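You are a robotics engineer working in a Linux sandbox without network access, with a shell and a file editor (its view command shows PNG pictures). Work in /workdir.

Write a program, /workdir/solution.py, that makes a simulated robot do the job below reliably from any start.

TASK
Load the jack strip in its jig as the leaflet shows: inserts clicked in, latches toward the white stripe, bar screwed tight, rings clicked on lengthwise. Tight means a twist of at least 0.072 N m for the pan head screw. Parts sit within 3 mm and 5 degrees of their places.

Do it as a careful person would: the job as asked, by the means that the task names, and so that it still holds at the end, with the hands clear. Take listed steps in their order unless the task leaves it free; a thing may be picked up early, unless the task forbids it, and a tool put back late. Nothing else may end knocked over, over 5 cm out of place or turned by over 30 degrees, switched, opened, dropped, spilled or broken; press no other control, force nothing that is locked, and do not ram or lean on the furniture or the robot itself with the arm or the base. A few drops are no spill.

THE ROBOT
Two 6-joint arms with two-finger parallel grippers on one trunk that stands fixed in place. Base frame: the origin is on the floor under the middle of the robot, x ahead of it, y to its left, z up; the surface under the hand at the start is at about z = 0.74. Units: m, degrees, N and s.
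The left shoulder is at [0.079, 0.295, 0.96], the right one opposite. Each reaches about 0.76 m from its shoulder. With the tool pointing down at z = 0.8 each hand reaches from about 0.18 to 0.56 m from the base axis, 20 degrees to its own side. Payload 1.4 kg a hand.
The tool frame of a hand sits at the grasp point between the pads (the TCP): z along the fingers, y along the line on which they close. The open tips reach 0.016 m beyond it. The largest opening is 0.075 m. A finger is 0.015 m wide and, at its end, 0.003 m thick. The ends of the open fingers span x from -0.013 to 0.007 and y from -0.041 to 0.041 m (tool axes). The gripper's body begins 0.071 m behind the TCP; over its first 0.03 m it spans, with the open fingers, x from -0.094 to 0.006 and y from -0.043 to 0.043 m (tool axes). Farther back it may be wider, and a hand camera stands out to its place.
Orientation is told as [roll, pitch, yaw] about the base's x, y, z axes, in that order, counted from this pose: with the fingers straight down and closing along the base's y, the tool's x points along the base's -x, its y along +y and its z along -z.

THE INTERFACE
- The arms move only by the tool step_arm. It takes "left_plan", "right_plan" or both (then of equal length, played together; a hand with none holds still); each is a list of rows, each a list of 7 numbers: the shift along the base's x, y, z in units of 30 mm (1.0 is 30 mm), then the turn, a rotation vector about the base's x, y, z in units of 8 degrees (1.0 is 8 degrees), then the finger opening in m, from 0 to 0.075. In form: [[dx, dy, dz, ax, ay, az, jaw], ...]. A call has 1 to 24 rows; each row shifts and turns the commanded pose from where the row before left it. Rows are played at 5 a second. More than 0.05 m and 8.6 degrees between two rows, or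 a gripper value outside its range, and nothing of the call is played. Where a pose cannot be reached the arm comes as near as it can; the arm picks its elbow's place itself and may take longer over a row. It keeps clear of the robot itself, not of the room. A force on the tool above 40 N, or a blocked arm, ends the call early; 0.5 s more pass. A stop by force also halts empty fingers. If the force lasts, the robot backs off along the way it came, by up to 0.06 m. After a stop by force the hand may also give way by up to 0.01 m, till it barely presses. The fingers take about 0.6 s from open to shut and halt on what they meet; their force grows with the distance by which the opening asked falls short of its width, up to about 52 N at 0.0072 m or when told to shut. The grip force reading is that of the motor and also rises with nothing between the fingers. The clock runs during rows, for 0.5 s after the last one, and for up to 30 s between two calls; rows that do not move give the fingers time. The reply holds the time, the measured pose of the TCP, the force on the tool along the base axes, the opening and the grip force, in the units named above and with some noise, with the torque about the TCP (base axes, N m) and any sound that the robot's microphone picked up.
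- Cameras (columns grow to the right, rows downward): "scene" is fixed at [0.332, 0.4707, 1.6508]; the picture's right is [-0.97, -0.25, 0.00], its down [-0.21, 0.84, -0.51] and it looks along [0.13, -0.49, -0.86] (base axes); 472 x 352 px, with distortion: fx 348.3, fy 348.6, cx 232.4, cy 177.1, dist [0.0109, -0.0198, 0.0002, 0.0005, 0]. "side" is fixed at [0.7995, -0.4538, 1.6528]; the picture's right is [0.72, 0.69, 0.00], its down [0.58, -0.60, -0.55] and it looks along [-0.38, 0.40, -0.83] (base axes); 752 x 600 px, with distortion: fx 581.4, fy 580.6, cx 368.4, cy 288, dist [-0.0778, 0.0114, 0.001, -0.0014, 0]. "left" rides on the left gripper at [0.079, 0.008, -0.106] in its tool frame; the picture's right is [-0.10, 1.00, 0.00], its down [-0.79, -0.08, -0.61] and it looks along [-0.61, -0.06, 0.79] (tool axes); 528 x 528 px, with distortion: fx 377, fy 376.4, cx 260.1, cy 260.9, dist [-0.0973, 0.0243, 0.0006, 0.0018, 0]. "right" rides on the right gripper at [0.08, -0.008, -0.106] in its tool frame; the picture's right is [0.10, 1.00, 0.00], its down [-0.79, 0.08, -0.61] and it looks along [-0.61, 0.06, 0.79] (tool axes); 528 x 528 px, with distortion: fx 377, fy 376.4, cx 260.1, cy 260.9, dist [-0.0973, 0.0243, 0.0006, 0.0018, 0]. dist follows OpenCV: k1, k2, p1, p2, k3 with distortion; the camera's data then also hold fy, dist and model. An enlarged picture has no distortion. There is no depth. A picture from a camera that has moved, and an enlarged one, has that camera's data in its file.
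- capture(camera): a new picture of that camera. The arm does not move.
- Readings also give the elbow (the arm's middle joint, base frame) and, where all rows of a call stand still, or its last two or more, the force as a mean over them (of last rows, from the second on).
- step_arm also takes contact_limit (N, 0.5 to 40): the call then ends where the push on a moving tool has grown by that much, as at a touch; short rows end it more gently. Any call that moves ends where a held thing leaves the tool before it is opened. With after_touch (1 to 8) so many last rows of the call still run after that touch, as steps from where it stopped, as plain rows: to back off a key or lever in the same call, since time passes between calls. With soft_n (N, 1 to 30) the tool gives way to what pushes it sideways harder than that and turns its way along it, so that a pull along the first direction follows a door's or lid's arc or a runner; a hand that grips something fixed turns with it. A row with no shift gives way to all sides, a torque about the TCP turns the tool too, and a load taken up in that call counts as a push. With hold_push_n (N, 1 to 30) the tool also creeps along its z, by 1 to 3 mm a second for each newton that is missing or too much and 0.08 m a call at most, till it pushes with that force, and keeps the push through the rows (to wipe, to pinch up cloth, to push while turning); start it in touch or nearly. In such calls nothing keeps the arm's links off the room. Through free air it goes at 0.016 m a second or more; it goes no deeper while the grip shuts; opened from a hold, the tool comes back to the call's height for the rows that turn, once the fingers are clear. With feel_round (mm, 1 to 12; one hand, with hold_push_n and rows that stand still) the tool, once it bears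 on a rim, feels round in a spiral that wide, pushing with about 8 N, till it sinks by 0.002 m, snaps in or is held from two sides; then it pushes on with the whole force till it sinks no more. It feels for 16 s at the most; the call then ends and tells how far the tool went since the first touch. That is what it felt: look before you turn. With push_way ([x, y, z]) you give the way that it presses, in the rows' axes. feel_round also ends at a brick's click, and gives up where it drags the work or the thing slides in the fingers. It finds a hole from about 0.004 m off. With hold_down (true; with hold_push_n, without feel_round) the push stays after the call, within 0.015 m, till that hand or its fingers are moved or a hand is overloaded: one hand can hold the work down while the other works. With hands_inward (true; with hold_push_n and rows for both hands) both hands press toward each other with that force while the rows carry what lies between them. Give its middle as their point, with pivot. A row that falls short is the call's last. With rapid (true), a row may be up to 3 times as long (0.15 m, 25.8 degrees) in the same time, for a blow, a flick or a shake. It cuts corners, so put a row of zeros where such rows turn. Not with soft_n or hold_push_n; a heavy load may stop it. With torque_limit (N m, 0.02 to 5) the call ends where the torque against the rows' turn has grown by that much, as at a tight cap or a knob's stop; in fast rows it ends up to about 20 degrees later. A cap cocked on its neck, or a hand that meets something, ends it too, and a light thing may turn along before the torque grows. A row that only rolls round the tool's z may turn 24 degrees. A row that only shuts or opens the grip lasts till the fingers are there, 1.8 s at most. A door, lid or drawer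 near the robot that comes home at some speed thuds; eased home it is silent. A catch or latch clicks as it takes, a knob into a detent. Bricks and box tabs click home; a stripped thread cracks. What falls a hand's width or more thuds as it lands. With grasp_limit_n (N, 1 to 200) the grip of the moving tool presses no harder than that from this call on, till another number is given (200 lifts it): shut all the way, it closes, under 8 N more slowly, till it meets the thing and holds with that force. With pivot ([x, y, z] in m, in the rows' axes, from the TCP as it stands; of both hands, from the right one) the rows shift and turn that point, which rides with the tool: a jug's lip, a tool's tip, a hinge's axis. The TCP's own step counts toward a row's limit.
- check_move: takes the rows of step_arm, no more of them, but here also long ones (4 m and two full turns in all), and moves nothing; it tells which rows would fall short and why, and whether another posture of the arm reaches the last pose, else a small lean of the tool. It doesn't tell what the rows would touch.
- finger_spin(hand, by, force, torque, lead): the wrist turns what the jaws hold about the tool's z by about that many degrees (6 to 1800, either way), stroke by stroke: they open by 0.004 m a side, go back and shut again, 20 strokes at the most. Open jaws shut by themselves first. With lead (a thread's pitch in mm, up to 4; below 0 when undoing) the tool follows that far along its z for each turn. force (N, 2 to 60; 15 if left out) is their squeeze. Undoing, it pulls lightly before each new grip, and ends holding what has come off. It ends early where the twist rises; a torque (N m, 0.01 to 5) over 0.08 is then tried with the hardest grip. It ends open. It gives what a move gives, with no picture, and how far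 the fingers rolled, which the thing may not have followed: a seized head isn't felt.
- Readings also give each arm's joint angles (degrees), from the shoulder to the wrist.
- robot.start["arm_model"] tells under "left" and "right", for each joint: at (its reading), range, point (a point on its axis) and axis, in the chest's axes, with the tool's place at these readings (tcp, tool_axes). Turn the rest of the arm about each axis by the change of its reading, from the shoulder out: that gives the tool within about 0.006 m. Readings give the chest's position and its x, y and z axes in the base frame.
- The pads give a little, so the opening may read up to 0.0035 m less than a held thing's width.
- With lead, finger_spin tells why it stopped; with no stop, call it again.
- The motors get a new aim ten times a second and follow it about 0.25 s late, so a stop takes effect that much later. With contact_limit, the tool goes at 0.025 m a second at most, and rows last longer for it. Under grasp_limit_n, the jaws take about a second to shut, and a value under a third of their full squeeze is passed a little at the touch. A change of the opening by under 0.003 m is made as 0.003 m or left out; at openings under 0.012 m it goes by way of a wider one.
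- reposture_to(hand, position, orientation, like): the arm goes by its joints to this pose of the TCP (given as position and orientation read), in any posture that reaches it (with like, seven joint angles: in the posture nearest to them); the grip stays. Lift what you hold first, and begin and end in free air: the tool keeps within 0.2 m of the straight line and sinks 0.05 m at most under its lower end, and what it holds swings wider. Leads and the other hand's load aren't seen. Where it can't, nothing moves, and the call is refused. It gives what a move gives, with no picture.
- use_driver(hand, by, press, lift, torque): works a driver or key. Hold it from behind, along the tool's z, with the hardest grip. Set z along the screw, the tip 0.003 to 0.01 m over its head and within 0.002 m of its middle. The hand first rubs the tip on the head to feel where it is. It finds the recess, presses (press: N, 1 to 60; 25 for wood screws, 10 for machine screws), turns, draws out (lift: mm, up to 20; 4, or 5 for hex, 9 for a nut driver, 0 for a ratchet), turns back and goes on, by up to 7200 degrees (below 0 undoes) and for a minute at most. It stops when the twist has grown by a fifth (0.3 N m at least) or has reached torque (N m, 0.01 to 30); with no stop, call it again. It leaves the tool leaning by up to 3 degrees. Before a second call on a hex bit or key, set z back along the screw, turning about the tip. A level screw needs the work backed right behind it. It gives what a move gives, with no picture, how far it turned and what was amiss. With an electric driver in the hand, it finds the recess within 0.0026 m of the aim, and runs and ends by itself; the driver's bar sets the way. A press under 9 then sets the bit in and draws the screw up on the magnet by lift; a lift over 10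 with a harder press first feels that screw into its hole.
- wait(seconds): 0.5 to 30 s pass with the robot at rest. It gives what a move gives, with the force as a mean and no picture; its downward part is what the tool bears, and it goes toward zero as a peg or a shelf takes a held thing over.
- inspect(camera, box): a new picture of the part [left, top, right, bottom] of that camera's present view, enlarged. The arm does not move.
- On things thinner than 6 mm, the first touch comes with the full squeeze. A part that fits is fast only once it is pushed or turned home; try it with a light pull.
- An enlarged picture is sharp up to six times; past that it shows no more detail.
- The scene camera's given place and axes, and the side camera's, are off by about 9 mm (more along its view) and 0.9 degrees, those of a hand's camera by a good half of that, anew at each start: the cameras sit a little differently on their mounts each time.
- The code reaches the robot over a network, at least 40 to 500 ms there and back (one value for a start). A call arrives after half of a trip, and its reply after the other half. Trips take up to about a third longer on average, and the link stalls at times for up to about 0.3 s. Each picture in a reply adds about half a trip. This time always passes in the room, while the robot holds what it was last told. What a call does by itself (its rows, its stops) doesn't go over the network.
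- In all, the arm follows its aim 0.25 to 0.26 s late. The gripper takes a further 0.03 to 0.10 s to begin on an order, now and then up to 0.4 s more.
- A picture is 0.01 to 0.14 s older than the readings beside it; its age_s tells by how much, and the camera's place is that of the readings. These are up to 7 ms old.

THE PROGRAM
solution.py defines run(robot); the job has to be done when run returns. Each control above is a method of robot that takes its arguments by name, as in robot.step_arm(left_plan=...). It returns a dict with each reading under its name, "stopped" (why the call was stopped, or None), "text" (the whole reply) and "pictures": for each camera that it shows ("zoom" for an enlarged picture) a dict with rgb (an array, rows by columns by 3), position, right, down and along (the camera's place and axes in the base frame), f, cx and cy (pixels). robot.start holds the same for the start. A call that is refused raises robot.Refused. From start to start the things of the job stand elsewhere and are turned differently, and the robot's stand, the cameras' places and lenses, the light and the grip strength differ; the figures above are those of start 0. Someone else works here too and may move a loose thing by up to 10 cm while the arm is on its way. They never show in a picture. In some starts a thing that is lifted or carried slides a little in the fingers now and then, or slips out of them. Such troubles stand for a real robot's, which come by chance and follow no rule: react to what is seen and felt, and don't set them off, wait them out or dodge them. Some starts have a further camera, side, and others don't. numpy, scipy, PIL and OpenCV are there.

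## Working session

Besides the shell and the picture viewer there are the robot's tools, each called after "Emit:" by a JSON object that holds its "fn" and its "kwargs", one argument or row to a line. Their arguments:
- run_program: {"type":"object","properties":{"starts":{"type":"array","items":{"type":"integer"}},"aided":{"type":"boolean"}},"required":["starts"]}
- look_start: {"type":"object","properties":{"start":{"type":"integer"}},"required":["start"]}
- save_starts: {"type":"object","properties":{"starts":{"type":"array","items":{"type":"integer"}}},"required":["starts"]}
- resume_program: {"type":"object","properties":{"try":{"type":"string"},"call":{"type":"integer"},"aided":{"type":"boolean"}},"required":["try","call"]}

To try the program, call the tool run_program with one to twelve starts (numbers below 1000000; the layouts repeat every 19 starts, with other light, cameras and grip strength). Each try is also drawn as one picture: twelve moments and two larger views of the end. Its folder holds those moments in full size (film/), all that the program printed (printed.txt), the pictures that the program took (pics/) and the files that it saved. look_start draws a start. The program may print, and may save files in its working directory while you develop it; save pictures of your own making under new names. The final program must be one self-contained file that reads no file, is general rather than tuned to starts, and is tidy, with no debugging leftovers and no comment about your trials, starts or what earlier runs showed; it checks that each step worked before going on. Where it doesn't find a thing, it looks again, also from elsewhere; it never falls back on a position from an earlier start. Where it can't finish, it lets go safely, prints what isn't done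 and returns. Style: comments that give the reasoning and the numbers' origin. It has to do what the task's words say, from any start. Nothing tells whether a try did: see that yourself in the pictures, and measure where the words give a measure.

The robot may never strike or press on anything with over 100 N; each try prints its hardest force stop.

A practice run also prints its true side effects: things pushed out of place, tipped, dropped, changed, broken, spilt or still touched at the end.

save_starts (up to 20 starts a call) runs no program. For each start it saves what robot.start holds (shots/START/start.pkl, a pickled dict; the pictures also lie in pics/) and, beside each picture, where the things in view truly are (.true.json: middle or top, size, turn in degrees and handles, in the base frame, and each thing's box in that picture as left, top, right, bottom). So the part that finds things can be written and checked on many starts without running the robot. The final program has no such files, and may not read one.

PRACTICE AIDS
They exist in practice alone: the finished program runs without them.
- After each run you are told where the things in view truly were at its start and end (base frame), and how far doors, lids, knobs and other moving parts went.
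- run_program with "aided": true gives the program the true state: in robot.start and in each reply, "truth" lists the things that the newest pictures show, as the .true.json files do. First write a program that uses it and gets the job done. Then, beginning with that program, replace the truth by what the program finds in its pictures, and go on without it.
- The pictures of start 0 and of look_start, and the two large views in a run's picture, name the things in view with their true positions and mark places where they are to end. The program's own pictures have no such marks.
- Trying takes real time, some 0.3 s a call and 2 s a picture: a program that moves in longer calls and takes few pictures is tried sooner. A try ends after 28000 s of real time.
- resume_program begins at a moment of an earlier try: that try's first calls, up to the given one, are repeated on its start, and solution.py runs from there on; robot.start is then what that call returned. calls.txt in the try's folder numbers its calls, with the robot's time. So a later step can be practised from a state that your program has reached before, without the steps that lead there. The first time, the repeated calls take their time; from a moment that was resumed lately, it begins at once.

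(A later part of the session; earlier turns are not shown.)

```bash
cd /workdir && cat src/85_hands.py
```

```text
# ---------------------------------------------------------------------------
# Handling: picking up, lining up, setting down
# ---------------------------------------------------------------------------

PAD_GIVE = 4.2 * MM  # the opening reads up to 3.5 mm less than a held thing's width
HEAD = 9 * MM        # the width of a screw's head
IN_HOLE = spread((0.4, 0.4, 1), (8, 8, 1))   # how loose a screw stands in a hole


def along_axes(frame, deviations):
    """The covariance for standard deviations along and about a frame's axes."""
    axes = np.kron(np.eye(2), frame[:3, :3])
    return axes @ np.diag(deviations ** 2) @ axes.T


def pieces_of(things, origin):
    """The pieces of several things, as seen from one frame."""
    return [Piece(carry(inverse(origin) @ frame, piece.points) / MM, PAINTS[piece.paint])
            for shape, frame in things for piece in shape.pieces]


def settled(picture, thing, guess, loose, others):
    """The best of several fits that start along the line on which a picture tells the least."""
    way = guess[:3, 1] if thing.kind == "bar" else unit(guess[:3, 3] - picture.eye)
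    return max((Fit(picture, thing.shape, shift(*step * MM * way) @ guess, loose, others, (12, 6, 3))
                for step in (-4, -2, 0, 2, 4)), key=lambda fit: fit.score)


def leaning(picture, thing, guess, degrees, loose, others):
    """The best fit of a thing that may lean any way by some degrees and be 4 mm off."""
    steps = np.radians(np.linspace(-degrees, degrees, 5))
    guesses = [guess @ pose(turn([about_x, about_y, 0])) for about_x in steps for about_y in steps]
    return best_fit(picture, thing.shape, guesses, picture.span(guess[:3, 3], 4 * MM), loose, others, tries=5)


def between_pads(picture, thing, tool, hold, others):
    """The likeliest fit of a thing that was last known to be held so."""
    guess, round_ = tool @ hold, thing.kind == "screw"
    loose = along_axes(tool, spread((2, 0.7, 2), 6 if round_ else (2, 4, 2)))
    if thing.kind == "bar":   # the flat pads tell the roll of so thin a thing better than pictures do
        loose = along_axes(guess, spread((0.7, 2, 2), (4, 0.05, 2)))
    slid = slide(picture, thing.shape, guess, picture.span(guess[:3, 3], 8 * MM), others)[0]
    fits = [settled(picture, thing, start, loose, others) for start in (guess, slid)]
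    if max(fit.score for fit in fits) < 0.55 and thing.kind != "bar":
        fits.append(leaning(picture, thing, guess, 14, loose, others))
    # Flat faces seldom swivel, and a false swivel of 14 degrees can gain 0.1 by hiding faint edges.
    per_radian = 0.1 if round_ else 0.5
    return max(fits, key=lambda fit: fit.score - per_radian * np.linalg.norm(gap(fit.frame, guess)[3:]))


def athwart(bar):
    """The yaw at which a hand's camera looks across the bar."""
    return heading(bar.frame @ spin(Z, 90)) % 180 - 90


class Hands(Bench):
    # --- close looks

    def close_up(self, arm, thing, extra):
        if self.held:
            self.check_grip(self.busy)
            self.held.frame = self.busy.tool @ self.hold
        picture = arm.look(thing.middle, thing.shape.size + extra)
        if arm is self.watcher:
            picture.blinds.append((make_hand(self.busy.opening), self.busy.tool))
        return picture

    def tie(self, arm, thing, extra=0.06):
        """Ties the arm to the strip by a picture of what is round a thing. Returns that picture."""
        picture, shape = self.close_up(arm, thing, extra), self.strip.shape
        # The strip's play in its jig looks like a roll of a degree or more, so the calibration's roll is kept.
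        others, loose = self.others(self.strip), spread(3, (0.3, 0.02, 0.3))
        fit = Fit(picture, shape, np.eye(4), loose, others, (24, 10, 4))
        if fit.score < CLEAR:
            wider = best_fit(picture, shape, [np.eye(4)], picture.span(thing.middle, 8 * MM), loose, others)
            fit = max(fit, wider, key=lambda fit: fit.score)
        # The long edges match anywhere along the strip, so the short ones get their chance further on.
        fit = max([fit] + [Fit(picture, shape, np.eye(4), loose, others, start=fit.frame @ shift(y=along * MM))
                           for along in (-7, -3, 3, 7)],
                  key=lambda fit: fit.score - 3 * abs(fit.frame[1, 3]))
        noted('tie', picture, 'strip', fit.frame, fit.score, others, moved=str(gap(fit.frame @ thing.frame, thing.frame)[:3] * 1e3))  #DEV
        if fit.score > FAINT:
            arm.anchor(fit.frame)
            picture.camera = inverse(fit.frame) @ picture.camera
            picture.blinds = [(shape, inverse(fit.frame) @ frame) for shape, frame in picture.blinds]
            numbered(arm, DEV['pics'][picture.number]['data'], picture)  #DEV
        return picture

    def spot_holder(self, arm, holder):
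        """Measures a holder and what stands in it as one: together they tell their distance much better."""
        group = [thing for thing in self.things if holder in (thing, thing.base)]
        whole = copy.copy(holder)
        whole.shape = Shape(pieces_of(group, holder.frame))
        picture, others = self.close_up(arm, holder, 0.01), self.others(*group)
        guesses = [shift(*step * MM * unit(holder.middle - picture.eye)) @ holder.frame for step in range(-12, 13, 6)]
        fit = best_fit(picture, whole.shape, guesses, picture.span(holder.middle, 12 * MM), at_rest(6, 3), others)
        fit = settled(picture, whole, fit.frame, at_rest(4, 3), others)
        noted('holder', picture, holder.kind, fit.frame, fit.score, others, moved=str(gap(fit.frame, holder.frame) * U))  #DEV
        if convincing(fit, holder):
            change = fit.frame @ inverse(holder.frame)
            for thing in group:
                thing.frame = change @ thing.frame

    def spot(self, arm, thing):
        """Measures anew a thing that should be near where it is known to be. Tells whether it is."""
        others = self.others(thing)
        if thing.base not in (None, self.strip):
            self.spot_holder(arm, thing.base)
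        picture = self.tie(arm, thing) if thing.base is self.strip else None
        if picture is None or thing.kind == "screw":
            picture = self.close_up(arm, thing, 0.01 if thing.base else min(2 * thing.shape.size, 0.06))
        if thing.kind == "bar":
            fit = settled(picture, thing, thing.frame, spread((3, 3, 1), (1, 1, 1)), others)
        elif thing.kind == "screw" and thing.base:
            fit = leaning(picture, thing, thing.frame, 12, IN_HOLE, others)
        elif thing.base:
            fit = Fit(picture, thing.shape, thing.frame, spread(0.7, 2), others, (16, 8, 4))
        else:
            loose = at_rest(4, 10, thing.askew)
            fit = best_fit(picture, thing.shape, [thing.frame], picture.span(thing.middle, 15 * MM), loose, others)
            fit = settled(picture, thing, fit.frame, loose, others)
        noted('spot', picture, thing.kind, fit.frame, fit.score, self.others(thing), moved=str(gap(fit.frame, thing.frame) * U))  #DEV
        if convincing(fit, thing):
            thing.frame = fit.frame
            self.check_latch(picture, thing)
        return convincing(fit, thing)

    def spot_bar(self, arm, bar):
        """Only a view of both ends tells where the bar's middle is."""
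        self.vantage(arm, bar.middle, 0.26, athwart(bar))
        picture = self.close_up(arm, bar, 0.06)
        guesses = [bar.frame @ shift(y=along * MM) for along in range(-100, 101, 10)]
        fit = best_fit(picture, bar.shape, guesses, 20, at_rest(4, 3), self.others(bar), tries=5)
        noted('bar', picture, 'bar', fit.frame, fit.score, self.others(bar), moved=str(gap(fit.frame, bar.frame) * U))  #DEV
        if convincing(fit, bar):
            bar.frame = fit.frame

    def slid(self, arm, bar):
        """A bar that was moved lengthwise still matches along its edges. Tells whether it fits better further on."""
        picture, others = self.close_up(arm, bar, 0.06), self.others(bar)
        scores = {along: Fit(picture, bar.shape, bar.frame @ shift(y=along * MM), at_rest(3, 1), others,
                             (12, 6, 3)).score for along in range(-100, 101, 10)}
        log('SLID', max(scores, key=scores.get))  #DEV
        return abs(max(scores, key=scores.get)) > 10

    def see_roll(self, bar):
        """Finds which face of the bar is up, and whether an end lies on something. Its stepped ends tell that,
        in one view from above and a slanting one from the side."""
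        arm, others, yaw = self.arms[int(bar.middle[1] < 0)], self.others(bar), athwart(bar)
        rolls = [[spin(Z, yaw) @ spin(X, pitch) @ spin(Y, roll) for pitch in range(-9, 10, 3)]
                 for roll in range(0, 360, 90)]
        ground, scores = Ground(others), []
        for tilt in (0, -20):
            self.vantage(arm, bar.middle, 0.26, yaw, tilt)
            picture = self.close_up(arm, bar, 0.06)
            fits = [best_fit(picture, bar.shape, dropped(ground, bar.shape, turns, picture.eye, bar.middle), 60,
                             at_rest(4, 3), others) for turns in rolls]
            for fit in fits: noted('roll', picture, 'bar', fit.frame, fit.score, others)  #DEV
            scores.append([fit.score for fit in fits])
            bar.frame = fits[np.argmax(scores[-1])].frame
            for side in (-1, 1):
                end = arm.look(carry(bar.frame, (0, side * 0.105, 0.005)), 0.07)
                scores.append([Fit(end, bar.shape, fit.frame, at_rest(1.5, 0.3), others, (16, 8, 4)).score
                               for fit in fits])
        log('ROLL', np.mean(scores, 0), ' '.join(map(str, np.array(scores))))  #DEV
        scores = np.mean(scores, 0)
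        if scores.max() < 0.3:
            self.lose(bar, "it is no longer where it was seen")
        # A side's plain outline fits any bar fairly well; it gains 0.15 or so where it is the right one.
        bar.frame = fits[(scores - (0, 0.07, 0, 0.07)).argmax()].frame

    def see_held(self, arm, picture=None):
        """Measures how the thing sits in the fingers, where it may slide or swivel. Tells whether it was seen."""
        thing, others = self.held, self.others(self.held)
        if picture is None or thing.kind == "screw":
            picture = self.close_up(arm, thing, 0.02)
        tool = picture.camera @ inverse(arm.mount)
        fit = between_pads(picture, thing, tool, self.hold, others)
        noted('held', picture, thing.kind, fit.frame, fit.score, others, moved=str(gap(inverse(tool) @ fit.frame, self.hold) * U), at=str((inverse(tool) @ fit.frame)[:3, 3] * 1e3))  #DEV
        # The grip shows that it is there, so a faint fit will do if it lies where it was expected.
        if convincing(fit, thing) or np.linalg.norm(gap(fit.frame, tool @ self.hold)[:3]) < 10 * MM * fit.score:
            hold = inverse(tool) @ fit.frame
            if thing.kind == "screw":   # a turn about its own axis means nothing
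                hold = hold @ spin(Z, np.degrees(gap(self.hold, hold)[3:] @ hold[:3, 2]))
            self.hold = hold
        return convincing(fit, thing)

    def see_knocked(self, arm):
        """Like see_held, for a thing that a knock may have swung far round between the pads."""
        if self.see_held(arm) or self.held.kind == "bar":
            return
        thing, picture, pads = self.held, self.close_up(arm, self.held, 0.04), shift(z=10 * MM)
        guesses = [arm.tool @ pads @ spin(Y, angle) @ inverse(pads) @ self.hold for angle in range(-90, 91, 10)]
        fit = best_fit(picture, thing.shape, guesses, picture.span(thing.middle, 8 * MM),
                       along_axes(arm.tool, spread((3, 0.7, 3), (2, 8, 2))), self.others(thing), tries=6)
        noted('knocked', picture, thing.kind, fit.frame, fit.score, self.others(thing), moved=str(gap(inverse(arm.tool) @ fit.frame, self.hold) * U))  #DEV
        if fit.score > GOOD:
            self.hold = inverse(arm.tool) @ fit.frame

    def side_view(self, thing):
        """A hand's own camera looks along the bar and the rings, and so tells their place along the strip
        only to 3 mm. This is their fit in a picture by the other hand, which sees them from the side."""
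        picture = self.tie(self.watch(thing.middle), thing, max(0.2 - thing.shape.size, 0.02))
        loose = along_axes(spin(Z, yaw_of(self.busy.tool)), spread((3, 0.15, 2), (0.05, 2, 0.2)))
        fit = max((Fit(picture, thing.shape, thing.frame, loose, self.others(thing), (12, 6, 3),
                       shift(y=along * MM) @ thing.frame) for along in (-6, -3, 0, 3, 6)), key=lambda fit: fit.score)
        noted('side', picture, thing.kind, fit.frame, fit.score, self.others(thing), moved=str(gap(fit.frame, thing.frame) * U))  #DEV
        return fit

    # --- picking up

    def read_latch(self, arm, insert):
        """The latch shows best from the insert's sides."""
        for side in (0, 180):
            self.vantage(arm, insert.middle, 0.17, (heading(insert.frame) + side + 270) % 360 - 180)
            self.spot(arm, insert)

    def hover(self, thing, route):
        """Brings the best hand over a thing and measures it from there. Returns the arm, the grip and its width."""
        for attempt in range(4):   # a close look may change the best grip
            cost, arm, tool, width = route.taking(thing.frame)
            log('take', thing.kind, cost, arm.side, width * 1e3, Rotation.from_matrix(tool[:3, :3] @ FINGERS_DOWN).as_euler('xyz', degrees=True).round())  #DEV
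            if np.isinf(cost):
                raise Trouble("no hand can get a grip on it")
            grip = inverse(thing.frame) @ tool
            if thing.kind == "bar":
                self.spot_bar(arm, thing)
                tool = thing.frame @ grip
            self.travel(arm, shift(z=HOVER) @ tool, jaw=width + 2 * ROOMY)
            toppled = thing.kind == "screw" and thing.base is self.strip   # just measured, from better sides
            if not self.spot(arm, thing) and not toppled:
                self.lose(thing, "it is no longer where it was seen")
            if thing.kind == "bar" and not attempt and self.slid(arm, thing):
                continue
            if thing.kind in INSERT_TOPS and thing.sure < 1.5 and not attempt:   # a clear look gives 3 to 5
                self.read_latch(arm, thing)
            elif np.linalg.norm(gap(thing.frame @ grip, tool)[3:]) < 0.3 and arm.reaches([thing.frame @ grip], 0):
                return arm, grip, width
        raise Trouble("it can't be made out well enough")

    def pick(self, thing, route):
        """Takes a thing and lifts it. Tells whether it can be trusted to sit in the fingers as measured."""
        arm, grip, width = self.hover(thing, route)
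        tool = thing.frame @ grip
        arm.move(shift(z=10 * MM) @ tool, pace=10)
        arm.correct(tool, pace=5)
        arm.settle(tool, (1.5, 0.8, 1.0) if thing.base else (2.0, 2.0, 1.5))
        if thing.kind == "screw" and thing.base:
            tool = self.pinch_head(arm, thing, tool)
        else:
            self.pinch(arm, tool, width)
        thing.base = None
        self.held, self.width = thing, width
        self.hold = self.squeezed(inverse(arm.tool) @ thing.frame, inverse(grip))
        arm.move(shift(z=HOVER) @ tool, pace=6)
        # Jaws that stay too wide have caught another part of it, such as a coupler's nut, and may have twisted it.
        return self.see_held(arm) or arm.opening < width

    def pinch_head(self, arm, screw, tool):
        """Jaws that shut 1 mm off its middle tip a standing screw by 7 degrees, and the joints' play is more than
        that. It stays so between the pads, and a hand that leans to make up for it meets the pocket's rim early."""
        toppled = screw.base is self.strip
        highest = tool[2, 3] + 1.2 * MM   # any higher, and the head is left at the pads' very edge
        for attempt in range(5):
            if attempt:
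                arm.grip(HEAD + 2 * ROOMY, rest=2)
            # Over its tip, the jaws push a standing screw upright.
            tool = self.centre_on(arm, screw, tool, HEAD_MIDDLE * toppled, highest)
            self.pinch(arm, tool, HEAD)
            if toppled or abs(self.see_screw(arm, screw)[:3, 2] @ arm.tool[:3, 1]) < np.radians(5 + attempt):
                break
        return tool

    def centre_on(self, arm, screw, tool, point, highest):
        """Brings the middle of the jaws over a point of a screw. Returns the tool's frame there."""
        for _ in range(8):
            if gap(arm.tool, arm.aim)[2] > 2.5 * MM:   # more lag than in free air: the pads bear on wood, and stick
                tool = shift(z=min(arm.tool[2, 3] + 0.5 * MM, highest) - tool[2, 3]) @ tool
                log('RELAX')  #DEV
                arm.move(tool, pace=5)
            tool = tool @ shift(y=carry(inverse(tool) @ self.see_screw(arm, screw), point)[1])
            if abs(carry(inverse(tool), arm.tool[:3, 3])[1]) < 0.4 * MM:
                break
            arm.settle(tool, (1.5, 0.4, 1.0), 2)
        return tool

    def see_screw(self, arm, screw):
        """The frame of a screw that is loose in a hole, as this posture's picture shows it."""
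        picture = self.close_up(arm, screw, 0.01)
        fit = leaning(picture, screw, screw.frame, 14, IN_HOLE, self.others(screw))
        noted('head', picture, 'screw', fit.frame, fit.score, self.others(screw), at=str(carry(inverse(arm.tool) @ fit.frame, HEAD_MIDDLE) * 1e3), lean=str(np.degrees((inverse(arm.tool) @ fit.frame)[:2, 2])))  #DEV
        return fit.frame if convincing(fit, screw) else screw.frame

    def check_grip(self, arm):
        if self.held and arm.opening < self.width - PAD_GIVE:
            self.held.frame = arm.tool @ self.hold
            self.lose(self.held, "it slipped out of the fingers")

    def lose(self, thing, why):
        self.things.remove(thing)
        self.held, self.lost = None, thing
        raise Trouble(why)

    @staticmethod
    def pinch(arm, tool, width):
        """Shuts the jaws on a width; on a small round thing more gently, by aiming only 5 mm inside it."""
        log('at grip', gap(arm.tool, tool) * U)  #DEV
        if np.linalg.norm(gap(arm.tool, tool)[:3]) > 5 * MM:
            raise Trouble("something is in the fingers' way")
        arm.grip(width - 5 * MM if width < 10 * MM else 0, rest=3)
        log('gripped', gap(arm.tool, tool) * U)  #DEV
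        if not width - PAD_GIVE < arm.opening < width + 2 * MM:
            raise Trouble("the grip missed it")

    @staticmethod
    def squeezed(hold, planned):
        """The pads centre a thing and turn it flat between them; the rest of its offset stays."""
        return stepped(planned, gap(hold, planned) * (1, 0, 1, 0, 1, 0))

    # --- putting down

    def miss(self, arm, goal, in_view=False):
        """How far the held thing is from a frame over the strip. Where it is in view, its hold is measured anew."""
        picture = self.tie(arm, self.held)
        if in_view:
            self.see_held(arm, picture)
        if self.held.kind in ("bar", "ring"):
            self.held.frame = arm.tool @ self.hold
            fit = self.side_view(self.held)
            if fit.score > FAINT:
                arm.anchor(shift(*gap(self.held.frame, fit.frame)[:3]))
                self.hold = inverse(arm.tool) @ fit.frame
        log('miss', gap(arm.tool @ self.hold, goal) * U)  #DEV
        return gap(arm.tool @ self.hold, goal)

    def line_up(self, arm, goal, within, in_view):
        """Brings the held thing to a frame over the strip."""
        for _ in range(6):
            if (abs(self.miss(arm, goal, in_view)) < within).all():
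                break
            arm.correct(goal @ inverse(self.hold), pace=8)

    def offer(self, arm, target, depth):
        """Holds the thing just over a place on the strip that it enters depth deep."""
        points = np.vstack([hand_cloud(arm, arm.opening), carry(self.hold, self.held.shape.cloud(3 * MM))])
        # The first look is from where even an error of 7 mm would touch nothing.
        high = max(6 * MM - self.ground().room([target @ inverse(self.hold)], points, [7])[0, 0], depth + 10 * MM)
        degrees = {"screw": 2.5, "bar": (0.6, 1.5, 0.4)}.get(self.held.kind, 0.8)
        arm.clicked = False
        self.travel(arm, shift(z=high) @ target @ inverse(self.hold))
        self.line_up(arm, shift(z=high) @ target, spread((1.2, 1.2, 3), degrees), True)
        arm.rise(depth + 4 * MM - high, pace=5)
        self.line_up(arm, shift(z=depth + 4 * MM) @ target, spread((0.8, 0.8, 2), degrees),
                     self.held.kind not in INSERT_TOPS)   # this low, a post or a neighbour hides an insert

    def land(self, arm, target, depth):
        """Lowers the held thing onto its hole; aiming 5 mm below the rim presses with about 7 N. Returns the miss."""
        for _ in range(3):
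            arm.rise(depth - 5 * MM - gap(arm.tool @ self.hold, target)[2], pace=2)
            miss = self.miss(arm, target)
            log('over', miss * U)  #DEV
            if miss[2] < depth + 0.8 * MM or arm.clicked:
                return miss
            if miss[2] > depth + 5 * MM:
                break
            # It can't rest above the rim. So the pictures erred where they tell the least: along the line of sight.
            frame = arm.tool @ self.hold
            sight = frame[:3, 3] - carry(arm.tool, arm.mount[:3, 3])
            self.hold = inverse(arm.tool) @ shift(*sight * (depth - miss[2]) / sight[2]) @ frame
            arm.rise(miss[2] - depth + 9 * MM, pace=3)
            self.line_up(arm, shift(z=depth + 4 * MM) @ target, spread((0.8, 0.8, 2), 2.5), False)
        raise Trouble("it landed on something")

    def lower(self, arm, target, depth, entered):
        """Lowers the held thing, and works it toward its hole till the miss passes a test. Tells whether it did."""
        miss, nudges = self.land(arm, target, depth), 0
        for _ in range(7):
            if arm.clicked or entered(miss) or nudges == 3:
                break
            way = -miss * (1, 1, 0, 0, 0, 1)
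            # Beyond its hole's chamfer, friction holds a thing better than the soft arm can drag it: it has to hop.
            if not nudges and abs(miss[:2]).max() > 0.9 * MM and miss[2] > depth - 0.7 * MM:
                log('HOP')  #DEV
                aim, up = stepped(arm.aim, damped(way)), shift(z=gap(arm.tool, arm.aim)[2] + 7 * MM)
                arm.play(arm.postures([up @ arm.aim, up @ aim, aim])[0], pace=2.5)
            else:
                arm.move(shift(z=-1.5 * MM) @ stepped(arm.aim, way), pace=1)
                nudges += 1
            miss = self.miss(arm, target)
            log('over', miss * U)  #DEV
        return arm.clicked or entered(miss)

    def set_down(self, arm, target):
        tool = target @ inverse(self.hold)
        self.travel(arm, shift(z=15 * MM) @ tool)
        arm.correct(shift(z=5 * MM) @ tool, pace=10)
        arm.correct(shift(z=-4 * MM) @ tool, pace=3)   # the soft arm presses with about 1.4 N for each millimetre
        self.let_go(arm, ROOMY)

    def let_go(self, arm, spare):
        """Opens the jaws and lifts them clear."""
        if self.held:
            self.held.frame = arm.tool @ self.hold
        self.held = None
        tool = arm.tool
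        arm.grip(arm.opening + MM + 2 * spare, rest=2)
        self.back_off(arm, tool)

    @staticmethod
    def back_off(arm, tool):
        arm.correct(shift(z=4 * MM) @ tool, pace=4)
        arm.correct(shift(z=HOVER) @ tool, pace=8)
        arm.reset_aim()
```

```bash
cd /workdir && cat src/80_plans.py src/95_run.py src/30_parts.py
```

```text
# ---------------------------------------------------------------------------
# Planning: which hand takes a thing, how, and where it sets it down
# ---------------------------------------------------------------------------

HOVER = 25 * MM   # a hand takes its close looks from this far above where it grips or lets go
ABREAST = 44 * MM   # between two hands on the bar: their fingers' sloping backs take up 25 mm
REGRIP = 8.0      # what setting a thing down on its way costs, in the units of Grips.costs


def grip_sites(kind):
    """A point of the thing, the hand's yaws, the width there, the point's x and z in the tool's frame, a cost."""
    if kind == "bar":   # held anywhere but at its middle, it droops
        return [((0, 0, 7), (90,), 16.1, (0, 12), 0)]
    if kind == "ring":
        return [((0, 0, 30), (0,), 12, (0, 10), 0), ((0, 0, 22), (90,), 30, (0, 12), 4)]
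    if kind == "screw":   # the jaws spit out a head that is less than 3 mm inside the pads' edges
        places = ((0, 10), 0), ((2.5, 11.2), 1), ((-3, 11.2), 1), ((0, 12), 4), ((3.3, 12.4), 7), ((-4, 12.4), 7)
        return [((0, 0, SCREW_SHANK + 2), (0,), 9, place, cost) for place, cost in places]
    if kind == "white":
        return [((0, 0, 28.5), (0, 90, 180, -90), 9.4, (0, 12), 1),
                ((0, 0, 15), (90, -90), 21, (0, 12), 0), ((0, 0, 15), (0, 180), 16.4, (0, 12), 0)]
    top = INSERT_TOPS[kind]
    return [((0, 0, top - 5), (90, -90), 21, (0, 12), 0), ((0, 0, top - 2.5), (90, -90), 21, (0, 12), 2.5),
            ((0, 0, top - 8), (0, 180), 16.4, (0, 12), 0)]


class Grips:
    """All the ways in which a hand can hold one kind of thing."""

    def __init__(self, kind):
        ways = [(shift(*np.multiply(point, MM)) @ facing(yaw, tilt) @ shift(-x * MM, 0, -z * MM), width * MM, cost)
                for point, yaws, width, (x, z), cost in grip_sites(kind)
                for yaw in yaws for tilt in range(-180, 180, 5)]
        if kind == "bar":   # on its side or its back it is taken off its middle, to leave room for the other hand
            ways += [(inverse(rest) @ shift(0, along, TABLE + 4 * MM) @ facing(yaw, tilt) @ shift(z=-PAD * MM),
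                      width * MM, -2)
                     for rest, width in zip(resting(kind)[1:], (BAR_HEIGHT, 16))
                     for along in (-ABREAST / 2, ABREAST / 2) for yaw in (90, -90) for tilt in range(-25, -4, 5)]
        self.frames, self.widths, self.dislikes = map(np.array, zip(*ways))
        symmetry = {"bar": 180, "ring": 180, "screw": 15}.get(kind, 360)
        self.alike = np.array([spin(Z, yaw) for yaw in range(0, 360, symmetry)])
        self.headroom = HOVER   # the arm has to reach this much higher too

    def only(self, frame, width):
        """The one grip in which the thing is held now. It is a little off the planned one, so less has to do."""
        grips = copy.copy(self)
        grips.frames, grips.widths, grips.dislikes = frame[None], np.array([width]), np.zeros(1)
        grips.headroom = HOVER / 2
        return grips

    def costs(self, arm, ground, frames, spare):
        """For each frame of the thing and each grip: the cost, and the tool's frame. The jaws open spare a side."""
        tools = np.array(frames)[:, None, None] @ self.alike @ self.frames[:, None]
        lean = np.degrees(np.arccos(np.clip(-tools[..., 2, 2], -1, 1)))
        costs = np.where((lean < 62) & (abs(tools[..., 2, 1]) < 0.35), (lean / 30) ** 2, np.inf)
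        costs += 30 * abs(tools[..., 2, 1])
        # From low down the camera sees glare, and tells distances along the bench badly.
        elevation = np.degrees(np.arcsin(tools[..., 2, :3] @ unit(arm.mount[:3, 3])))
        costs += (np.maximum(25 - elevation, 0) / 7) ** 2
        for rise in (0, self.headroom):
            open_ = np.isfinite(costs)
            if open_.any():
                slack = arm.postures(shift(z=rise) @ tools[open_])[1]
                strain = (np.maximum(12 - slack, 0) / 6) ** 2 + (np.maximum(8 - slack, 0) / 2.5) ** 2
                costs[open_] += np.where(slack > 1, strain, np.inf)
        for width in np.unique(self.widths):
            open_ = np.isfinite(costs) & (self.widths == width)[:, None]
            if open_.any():
                rooms = ground.room(tools[open_], hand_cloud(arm, width - MM, width + 2 * spare), [0, 2, 5]) / MM
                costs[open_] += np.where(rooms[0] > -4, (2, 0.4, 0.15) @ np.clip(-rooms, 0, 8), np.inf)
        best = costs.argmin(-1)
        return costs.min(-1), np.take_along_axis(tools, best[..., None, None, None], 2)[:, :, 0]


GRIPS = {kind: Grips(kind) for kind in (*INSERT_TOPS, "bar", "ring", "screw")}
ROOMY, SNUG = 6 * MM, 3 * MM   # how far each jaw stands off a thing on the table, and in the strip


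class Route:
    """The cheapest way to get a thing to its seat, if need be by way of stops where it is gripped anew."""

    def __init__(self, arms, ground, kind, seat, stops):
        self.arms, self.ground, self.grips, self.shape = arms, ground, GRIPS[kind], SHAPES[kind]
        self.seat, self.stops = seat, list(stops)
        seating = [self.grips.costs(arm, ground, [seat], SNUG)[0][0] for arm in arms]
        self.onward = 2 * np.array(seating) + self.grips.dislikes   # by arm and grip; the seat matters most
        if self.stops:
            stopping = np.stack([self.grips.costs(arm, ground, stops, ROOMY)[0] for arm in arms], 1)
            for _ in range(3):
                self.from_stops = (stopping + self.onward).min((1, 2)) + REGRIP
                by_stops = (stopping + self.from_stops[:, None, None]).min(0) + self.grips.dislikes
                self.onward = np.minimum(self.onward, by_stops)

    def taking(self, frame):
        """Cost, arm, tool frame and width of the best grip on the thing where it lies."""
        # Far from the strip a thing may seem to lie some millimetres too low, and the table with it.
        sunk = shift(z=min(carry(frame, self.shape.points)[:, 2].min() - TABLE, 0))
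        choices = []
        for arm, onward in zip(self.arms, self.onward):
            costs, tools = self.grips.costs(arm, self.ground, [inverse(sunk) @ frame], ROOMY)
            costs = costs[0] + onward
            choices.append((costs.min(), arm, sunk @ tools[0, costs.argmin()], self.grips.widths[costs.argmin()]))
        return min(choices, key=lambda choice: choice[0])

    def leaving(self, arm, hold, width, regrip):
        """The cost and the frame of the best place for a thing that is held so, and whether that is its seat."""
        grips = self.grips.only(inverse(hold), width)
        costs, tools = grips.costs(arm, self.ground, [self.seat], SNUG)
        choices = [(np.inf if regrip else 2 * costs[0, 0], tools[0, 0] @ hold, True)]
        if self.stops:
            costs, tools = grips.costs(arm, self.ground, self.stops, ROOMY)
            costs = costs[:, 0] + np.minimum(self.from_stops, 1000)
            choices.append((costs.min(), tools[costs.argmin(), 0] @ hold, False))
        log('leaving', [c[0] for c in choices])  #DEV
        return min(choices, key=lambda choice: choice[0])


def run(robot):
    robot = Recorder(robot)  #DEV
    job = Job(robot)
    undone = [step.name for step in leaflet()] + ["the last check that the strip lies in its jig"]
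    try:
        job.calibrate()
        job.survey()
        for step in leaflet():
            job.install(step)
            undone.pop(0)
        job.reseat_strip()
        undone.pop(0)
    except Exception as trouble:   # whatever it was, the hands have to let go and get clear
        print(trouble)
        import traceback; traceback.print_exc(file=__import__('sys').stdout)  #DEV
    robot.save()  #DEV
    job.stand_down()
    robot.save()  #DEV
    print("Not done: " + ", ".join(undone) if undone else "All done.")
# ---------------------------------------------------------------------------
# The parts. All sizes were measured by fitting these shapes to close-up
# pictures; the ports' pitch sets the scale.
# ---------------------------------------------------------------------------

# The leaflet: the colour for each of the ports 1 to 10, and the order in which they go in.
LOADING = ("blue", "yellow", "white", "blue", "green", "red", "blue", "white", "yellow", "green")
INSERT_ORDER = ("blue", "red", "yellow", "green", "white")

COUNTS = {"bar": 1, "screw": 2, "ring": 2, **{colour: LOADING.count(colour) for colour in LOADING}}
HOLDERS = {"ring holder": ("ring", 5.3), "screw holder": ("screw", 5.5)}   # what stands in it, and how deep

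PITCH = 19.5
PORTS = [(4.5 - port) * PITCH for port in range(10)]
POST = 112.0            # from the strip's middle to each screw
POCKET_FLOOR = 35.3     # the bar rests this high above the plate
NEST = 7.2              # the strip lies loose in its jig, this deep
NOSE = 7.4              # an insert enters its port this deep
INSERT_TOPS = {"blue": 29.35, "yellow": 29.35, "red": 29.35, "green": 31.5, "white": 19.45}
BAR_HEIGHT, BAR_TAB = 10.8, 3.0
RING_HOLE = 50.0        # from the bar's middle to each ring
SCREW_HEAD, SCREW_SHANK = 4.1, 9.85
RECESS = 2.87           # the radius of the recess in a screw's head
HEAD_MIDDLE = (SCREW_SHANK + 2) * MM * Z
THREAD = 34.0           # a screw's tip meets the thread this high above the plate
RING_PEG = 7.0
FINGERTIP = 12.8        # beyond the tool's origin, as pictures show it
PAD = 16.0              # the pads touch this far beyond it, as the robot's description says
WIDE_OPEN = 0.075

# The port numbers as pen strokes, in tenths of a millimetre to the right and upward.
DIGITS = {
    "1": "-17,20 1,29 0,-27 | -17,-27 17,-27",
    "2": "-18,20 -9,28 6,28 14,19 11,6 -15,-17 -21,-27 16,-28",
    "3": "-18,20 -6,29 11,26 15,10 -3,0 16,-10 13,-26 -7,-30 -19,-19",
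    "4": "9,-29 10,29 3,28 -24,-14 20,-15",
    "5": "13,28 -16,28 -18,2 3,7 16,-2 13,-23 -5,-29 -20,-19",
    "6": "13,23 2,29 -13,24 -20,0 -13,-25 1,-30 14,-23 15,-2 2,5 -16,-2",
    "7": "-20,29 17,28 -2,-5 -9,-29",
    "8": "-6,-1 -19,17 -9,29 10,28 16,15 6,5 -19,-7 -15,-27 8,-30 18,-15 5,4",
    "9": "-17,-22 -5,-30 11,-24 18,1 11,25 -4,29 -18,21 -16,-3 7,-6 12,10",
    "0": "-2,29 -14,23 -17,-2 -13,-24 1,-30 13,-22 16,0 13,22 3,29",
}


def port_numbers():
    """Without its numbers the strip looks the same when shifted by one port."""
    corner, step = np.array([-22.0, -100.0]), 0.05
    mask = np.zeros((220, 4000), np.uint8)
    for port, y in enumerate(PORTS):
        number = str(port + 1)
        for place, digit in enumerate(number):
            middle = np.array([-16.75, y - 5.0 * (place - (len(number) - 1) / 2)])
            for stroke in DIGITS[digit].split("|"):
                right, up = np.array([point.split(",") for point in stroke.split()], float).T / 10
                cells = (np.c_[up, -right] + middle - corner) / step
                cv2.polylines(mask, [cells[:, ::-1].round().astype(np.int32)], False, 1, int(1.2 / step))
    return Lettering(mask, corner, step)


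def make_jig():
    """Origin: that of the plate, when it lies in the nest that six blocks form."""
    pieces = [Piece(block((-42.65, 42.65), (-150, 150), (-28, -8), 2.5), "wood")]
    for s in (-1, 1):
        blocks = [((-35, 35), (127.4, 145)), ((-35, -22.5), (102, 127.4)), ((22.5, 35), (102, 127.4))]
        pieces += [Piece(block(xs, np.multiply(ys, s), (-10, NEST - 8), 1.2), "wood") for xs, ys in blocks]
        pieces.append(Piece(block((-12, 12), (s * 150, s * 172), (-28, -24)), "unknown"))   # its bracket
    return Shape(pieces)


def make_plate():
    """The bare strip. Origin: top middle of the plate; x toward the stripe, y toward port 1."""
    lead, half_x, half_y, cut = 0.9, 8.17, 7.41, 3.14   # a port, its chamfer and its two keyed corners
    wall = ((lead, 0), (0, -lead), (0, -8))
    pieces = [port_numbers(), Piece(block((14.95, 20.7), (-100.15, 100.15), (-1, 0.05)), "white")]
    for above, below in zip([None] + PORTS, PORTS + [None]):
        rib = [(101.8, 0), (101.8, -8)] if above is None else [(above - half_y - out, z) for out, z in wall]
        rib += [(-101.8, 0), (-101.8, -8)] if below is None else [(below + half_y + out, z) for out, z in wall]
        pieces.append(Piece([(x, y, z) for x in (-12, 12) for y, z in rib], "black"))
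    for s in (-1, 1):
        rail = [(22, 0), (22, -8)] + [(half_x + out, z) for out, z in wall]
        pieces.append(Piece([(s * x, y, z) for y in (-101.8, 101.8) for x, z in rail], "black"))
        for y in PORTS:
            key = [(u - half_x, y + s * (half_y - v), z) for out, z in wall
                   for far in [cut + 1.5 - 1.414 * out] for u, v in ((-1.5, -1.5), (far, -1.5), (-1.5, far))]
            pieces.append(Piece(key, "black"))
        floor, top = POCKET_FLOOR, POCKET_FLOOR + 4
        end = [block((-22, 22), (101.8, 127), (-8, -2)),
               block((-11.75, 11.75), (POST - 7.9, POST + 7.9), (-8, 30.4), 1),
               block((-12, 12), (POST - 8, POST + 11.4), (29.4, floor)),
               [(x, POST + y, z) for x in (-12, 12)
                for y, z in ((11.4, floor), (11.4, top), (9.4, top), (7.9, top - 1.5), (7.9, floor))]]
        end += [[(t * x, POST + y, z) for y in (-8, 7.9)
                 for x, z in ((12, floor), (12, top), (9.85, top), (8.35, top - 1.5), (8.35, floor))] for t in (-1, 1)]
        pieces += [Piece(np.multiply(points, (1, s, 1)), "black") for points in end]
    return Shape(pieces)


def make_insert(colour):
    """Origin: middle of the nose's underside; x toward the latch."""
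    top = INSERT_TOPS[colour]
    nose = [(x, s * y) for x, y in ((8.05, 7.25), (-5.05, 7.25), (-8.05, 4.25)) for s in (-1, 1)]
    latch = [(x, y, z) for y in (-4.5, 4.5) for x, z in ((9.5, 8.4), (10.8, 8.4), (11.85, 18), (9.5, 18))]
    pieces = [Piece(block((-10.5, 10.5), (-8.2, 8.2), (NOSE, top), 1), colour),
              Piece(prism(nose, (0, NOSE + 1)), colour), Piece(latch, colour)]
    if colour == "white":       # coax coupler: nut, barrel and core
        pieces += [Piece(lathe([(6.5, top - 1), (6.5, 21.6), (5.7, 22.4)], 6, phase=0.5), "brass"),
                   Piece(lathe([(4.7, top), (4.7, 32.15), (3.5, 33.35)], 10, phase=0.5), "brass"),
                   Piece(lathe([(3.06, top), (3.06, 33.55)], 10, phase=0.5), "white")]
    for s in (-1, 1):
        if colour == "green":   # fibre coupler: two dust caps
            pieces.append(Piece(block((-4.06, 4.06), (s * 0.7, s * 6.3), (top - 1, 32.6), 0.4), "white"))
        elif colour != "white":  # jack: two rows of teeth
            pieces += [Piece(block((x - 1.55, x + 1.55), (s * 2.9, s * 7.9), (top - 1.3, 30.6), 0.45), "white")
                       for x in np.arange(-2, 3) * 4.2]
            pieces.append(Piece(block((-8.4, 8.4), (s * 3.1, s * 7.6), (top - 1, 29.5)), "black"))
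    return Shape(pieces)


def make_bar():
    """Origin: middle of the underside; y along the bar."""
    square = [(1.414 * half, z) for half, z in ((3.2, 0), (3.2, BAR_HEIGHT - 1), (4.2, BAR_HEIGHT))]
    round_hole = [(3.0, 0), (3.0, BAR_TAB - 0.7), (3.7, BAR_TAB)]
    pieces = []
    for s in (-1, 1):
        pieces += pierced((-8, 8), (s * 100, s * 119.5), (0, s * POST), round_hole, "steel", 12)
        pieces += pierced((-8, 8), (0, s * 100), (0, s * RING_HOLE), square, "steel", 4, 0.5)
        pieces.append(Piece(lathe(square[:2], 4, (0, s * RING_HOLE), 0.5), "hole"))   # its walls look dark
    return Shape(pieces)


def make_ring():
    """Origin: tip of the peg; x along the ring."""
    boxes = [((-15, 15), (-6, 6), (0, 4.1)), ((-3.1, 3.1), (-3.1, 3.1), (-RING_PEG, 2))]
    for s in (-1, 1):
        boxes += [((s * 15, s * 11.05), (-6, 6), (4.1, 22.25)), ((s * 15, s * 1.55), (-6, 6), (22.25, 26.2))]
    return Shape([Piece(block(*box, 0.93) + RING_PEG * Z, "orange") for box in boxes])


def make_screw():
    """Origin: the tip."""
    neck, top = SCREW_SHANK, SCREW_SHANK + SCREW_HEAD
    return Shape([Piece(lathe([(4.56, neck), (4.56, top - 1.1), (3.65, top)], 20), "shiny"),
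                  Piece(lathe([(RECESS, neck + 1), (RECESS, top + 0.01)], 20), "recess"),
                  Piece(lathe([(2.5, 1), (2.5, neck + 1)]), "shiny"),
                  Piece(lathe([(1.75, 0), (2.1, 1)]), "shiny")])


def make_holder(half_width, thickness, height, foot):
    """A wooden block on a foot with two brackets. Origin: middle of its top; y along it."""
    return Shape([Piece(block((-half_width, half_width), (-50.2, 50.2), (-thickness, 0), 0.3), "wood"),
                  Piece(block((-foot, foot), (-72, 72), (-height, 5.5 - height)), "unknown")])


def finger_pieces(opening, paint):
    """In the tool's frame. The side toward the camera is straight, the back slopes at 45 degrees."""
    def section(up, thick, back_thick, inset=0.0):
        inner, z = opening / MM / 2 - 0.76 + 0.066 * up, FINGERTIP - up
        front, back = 7.0 - 0.033 * up - inset, -5.1 - 1.0 * up
        return [(front, inner, z), (front, inner + thick - 0.7, z), (front - 0.7, inner + thick, z),
                (back, inner, z), (back, inner + back_thick, z)]

    knee = section(24.1, 6.7, 5)
    halves = section(0, 3.1, 3.1, 0.5) + section(0.5, 3.6, 3.6) + knee, knee + section(66, 22.6, 10)
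    return [Piece(np.multiply(half, (1, s, 1)), paint) for half in halves for s in (-1, 1)]


def make_hand(opening):
    """What the hand hides from its own camera."""
    body = Piece(block((-94, 6), (-90, 90), (-101, -50)), "unknown")
    return Shape(finger_pieces(opening, "unknown") + [body])


SHAPES = {colour: make_insert(colour) for colour in INSERT_TOPS}
SHAPES.update({"jig": make_jig(), "plate": make_plate(), "bar": make_bar(), "ring": make_ring(), "screw": make_screw(),
               "ring holder": make_holder(18.4, 9, 10, 14), "screw holder": make_holder(17, 11, 15.5, 17),
               "fingers": Shape(finger_pieces(WIDE_OPEN, "black"))})
SHAPES["strip"] = Shape(SHAPES["plate"].pieces + SHAPES["jig"].pieces)
```

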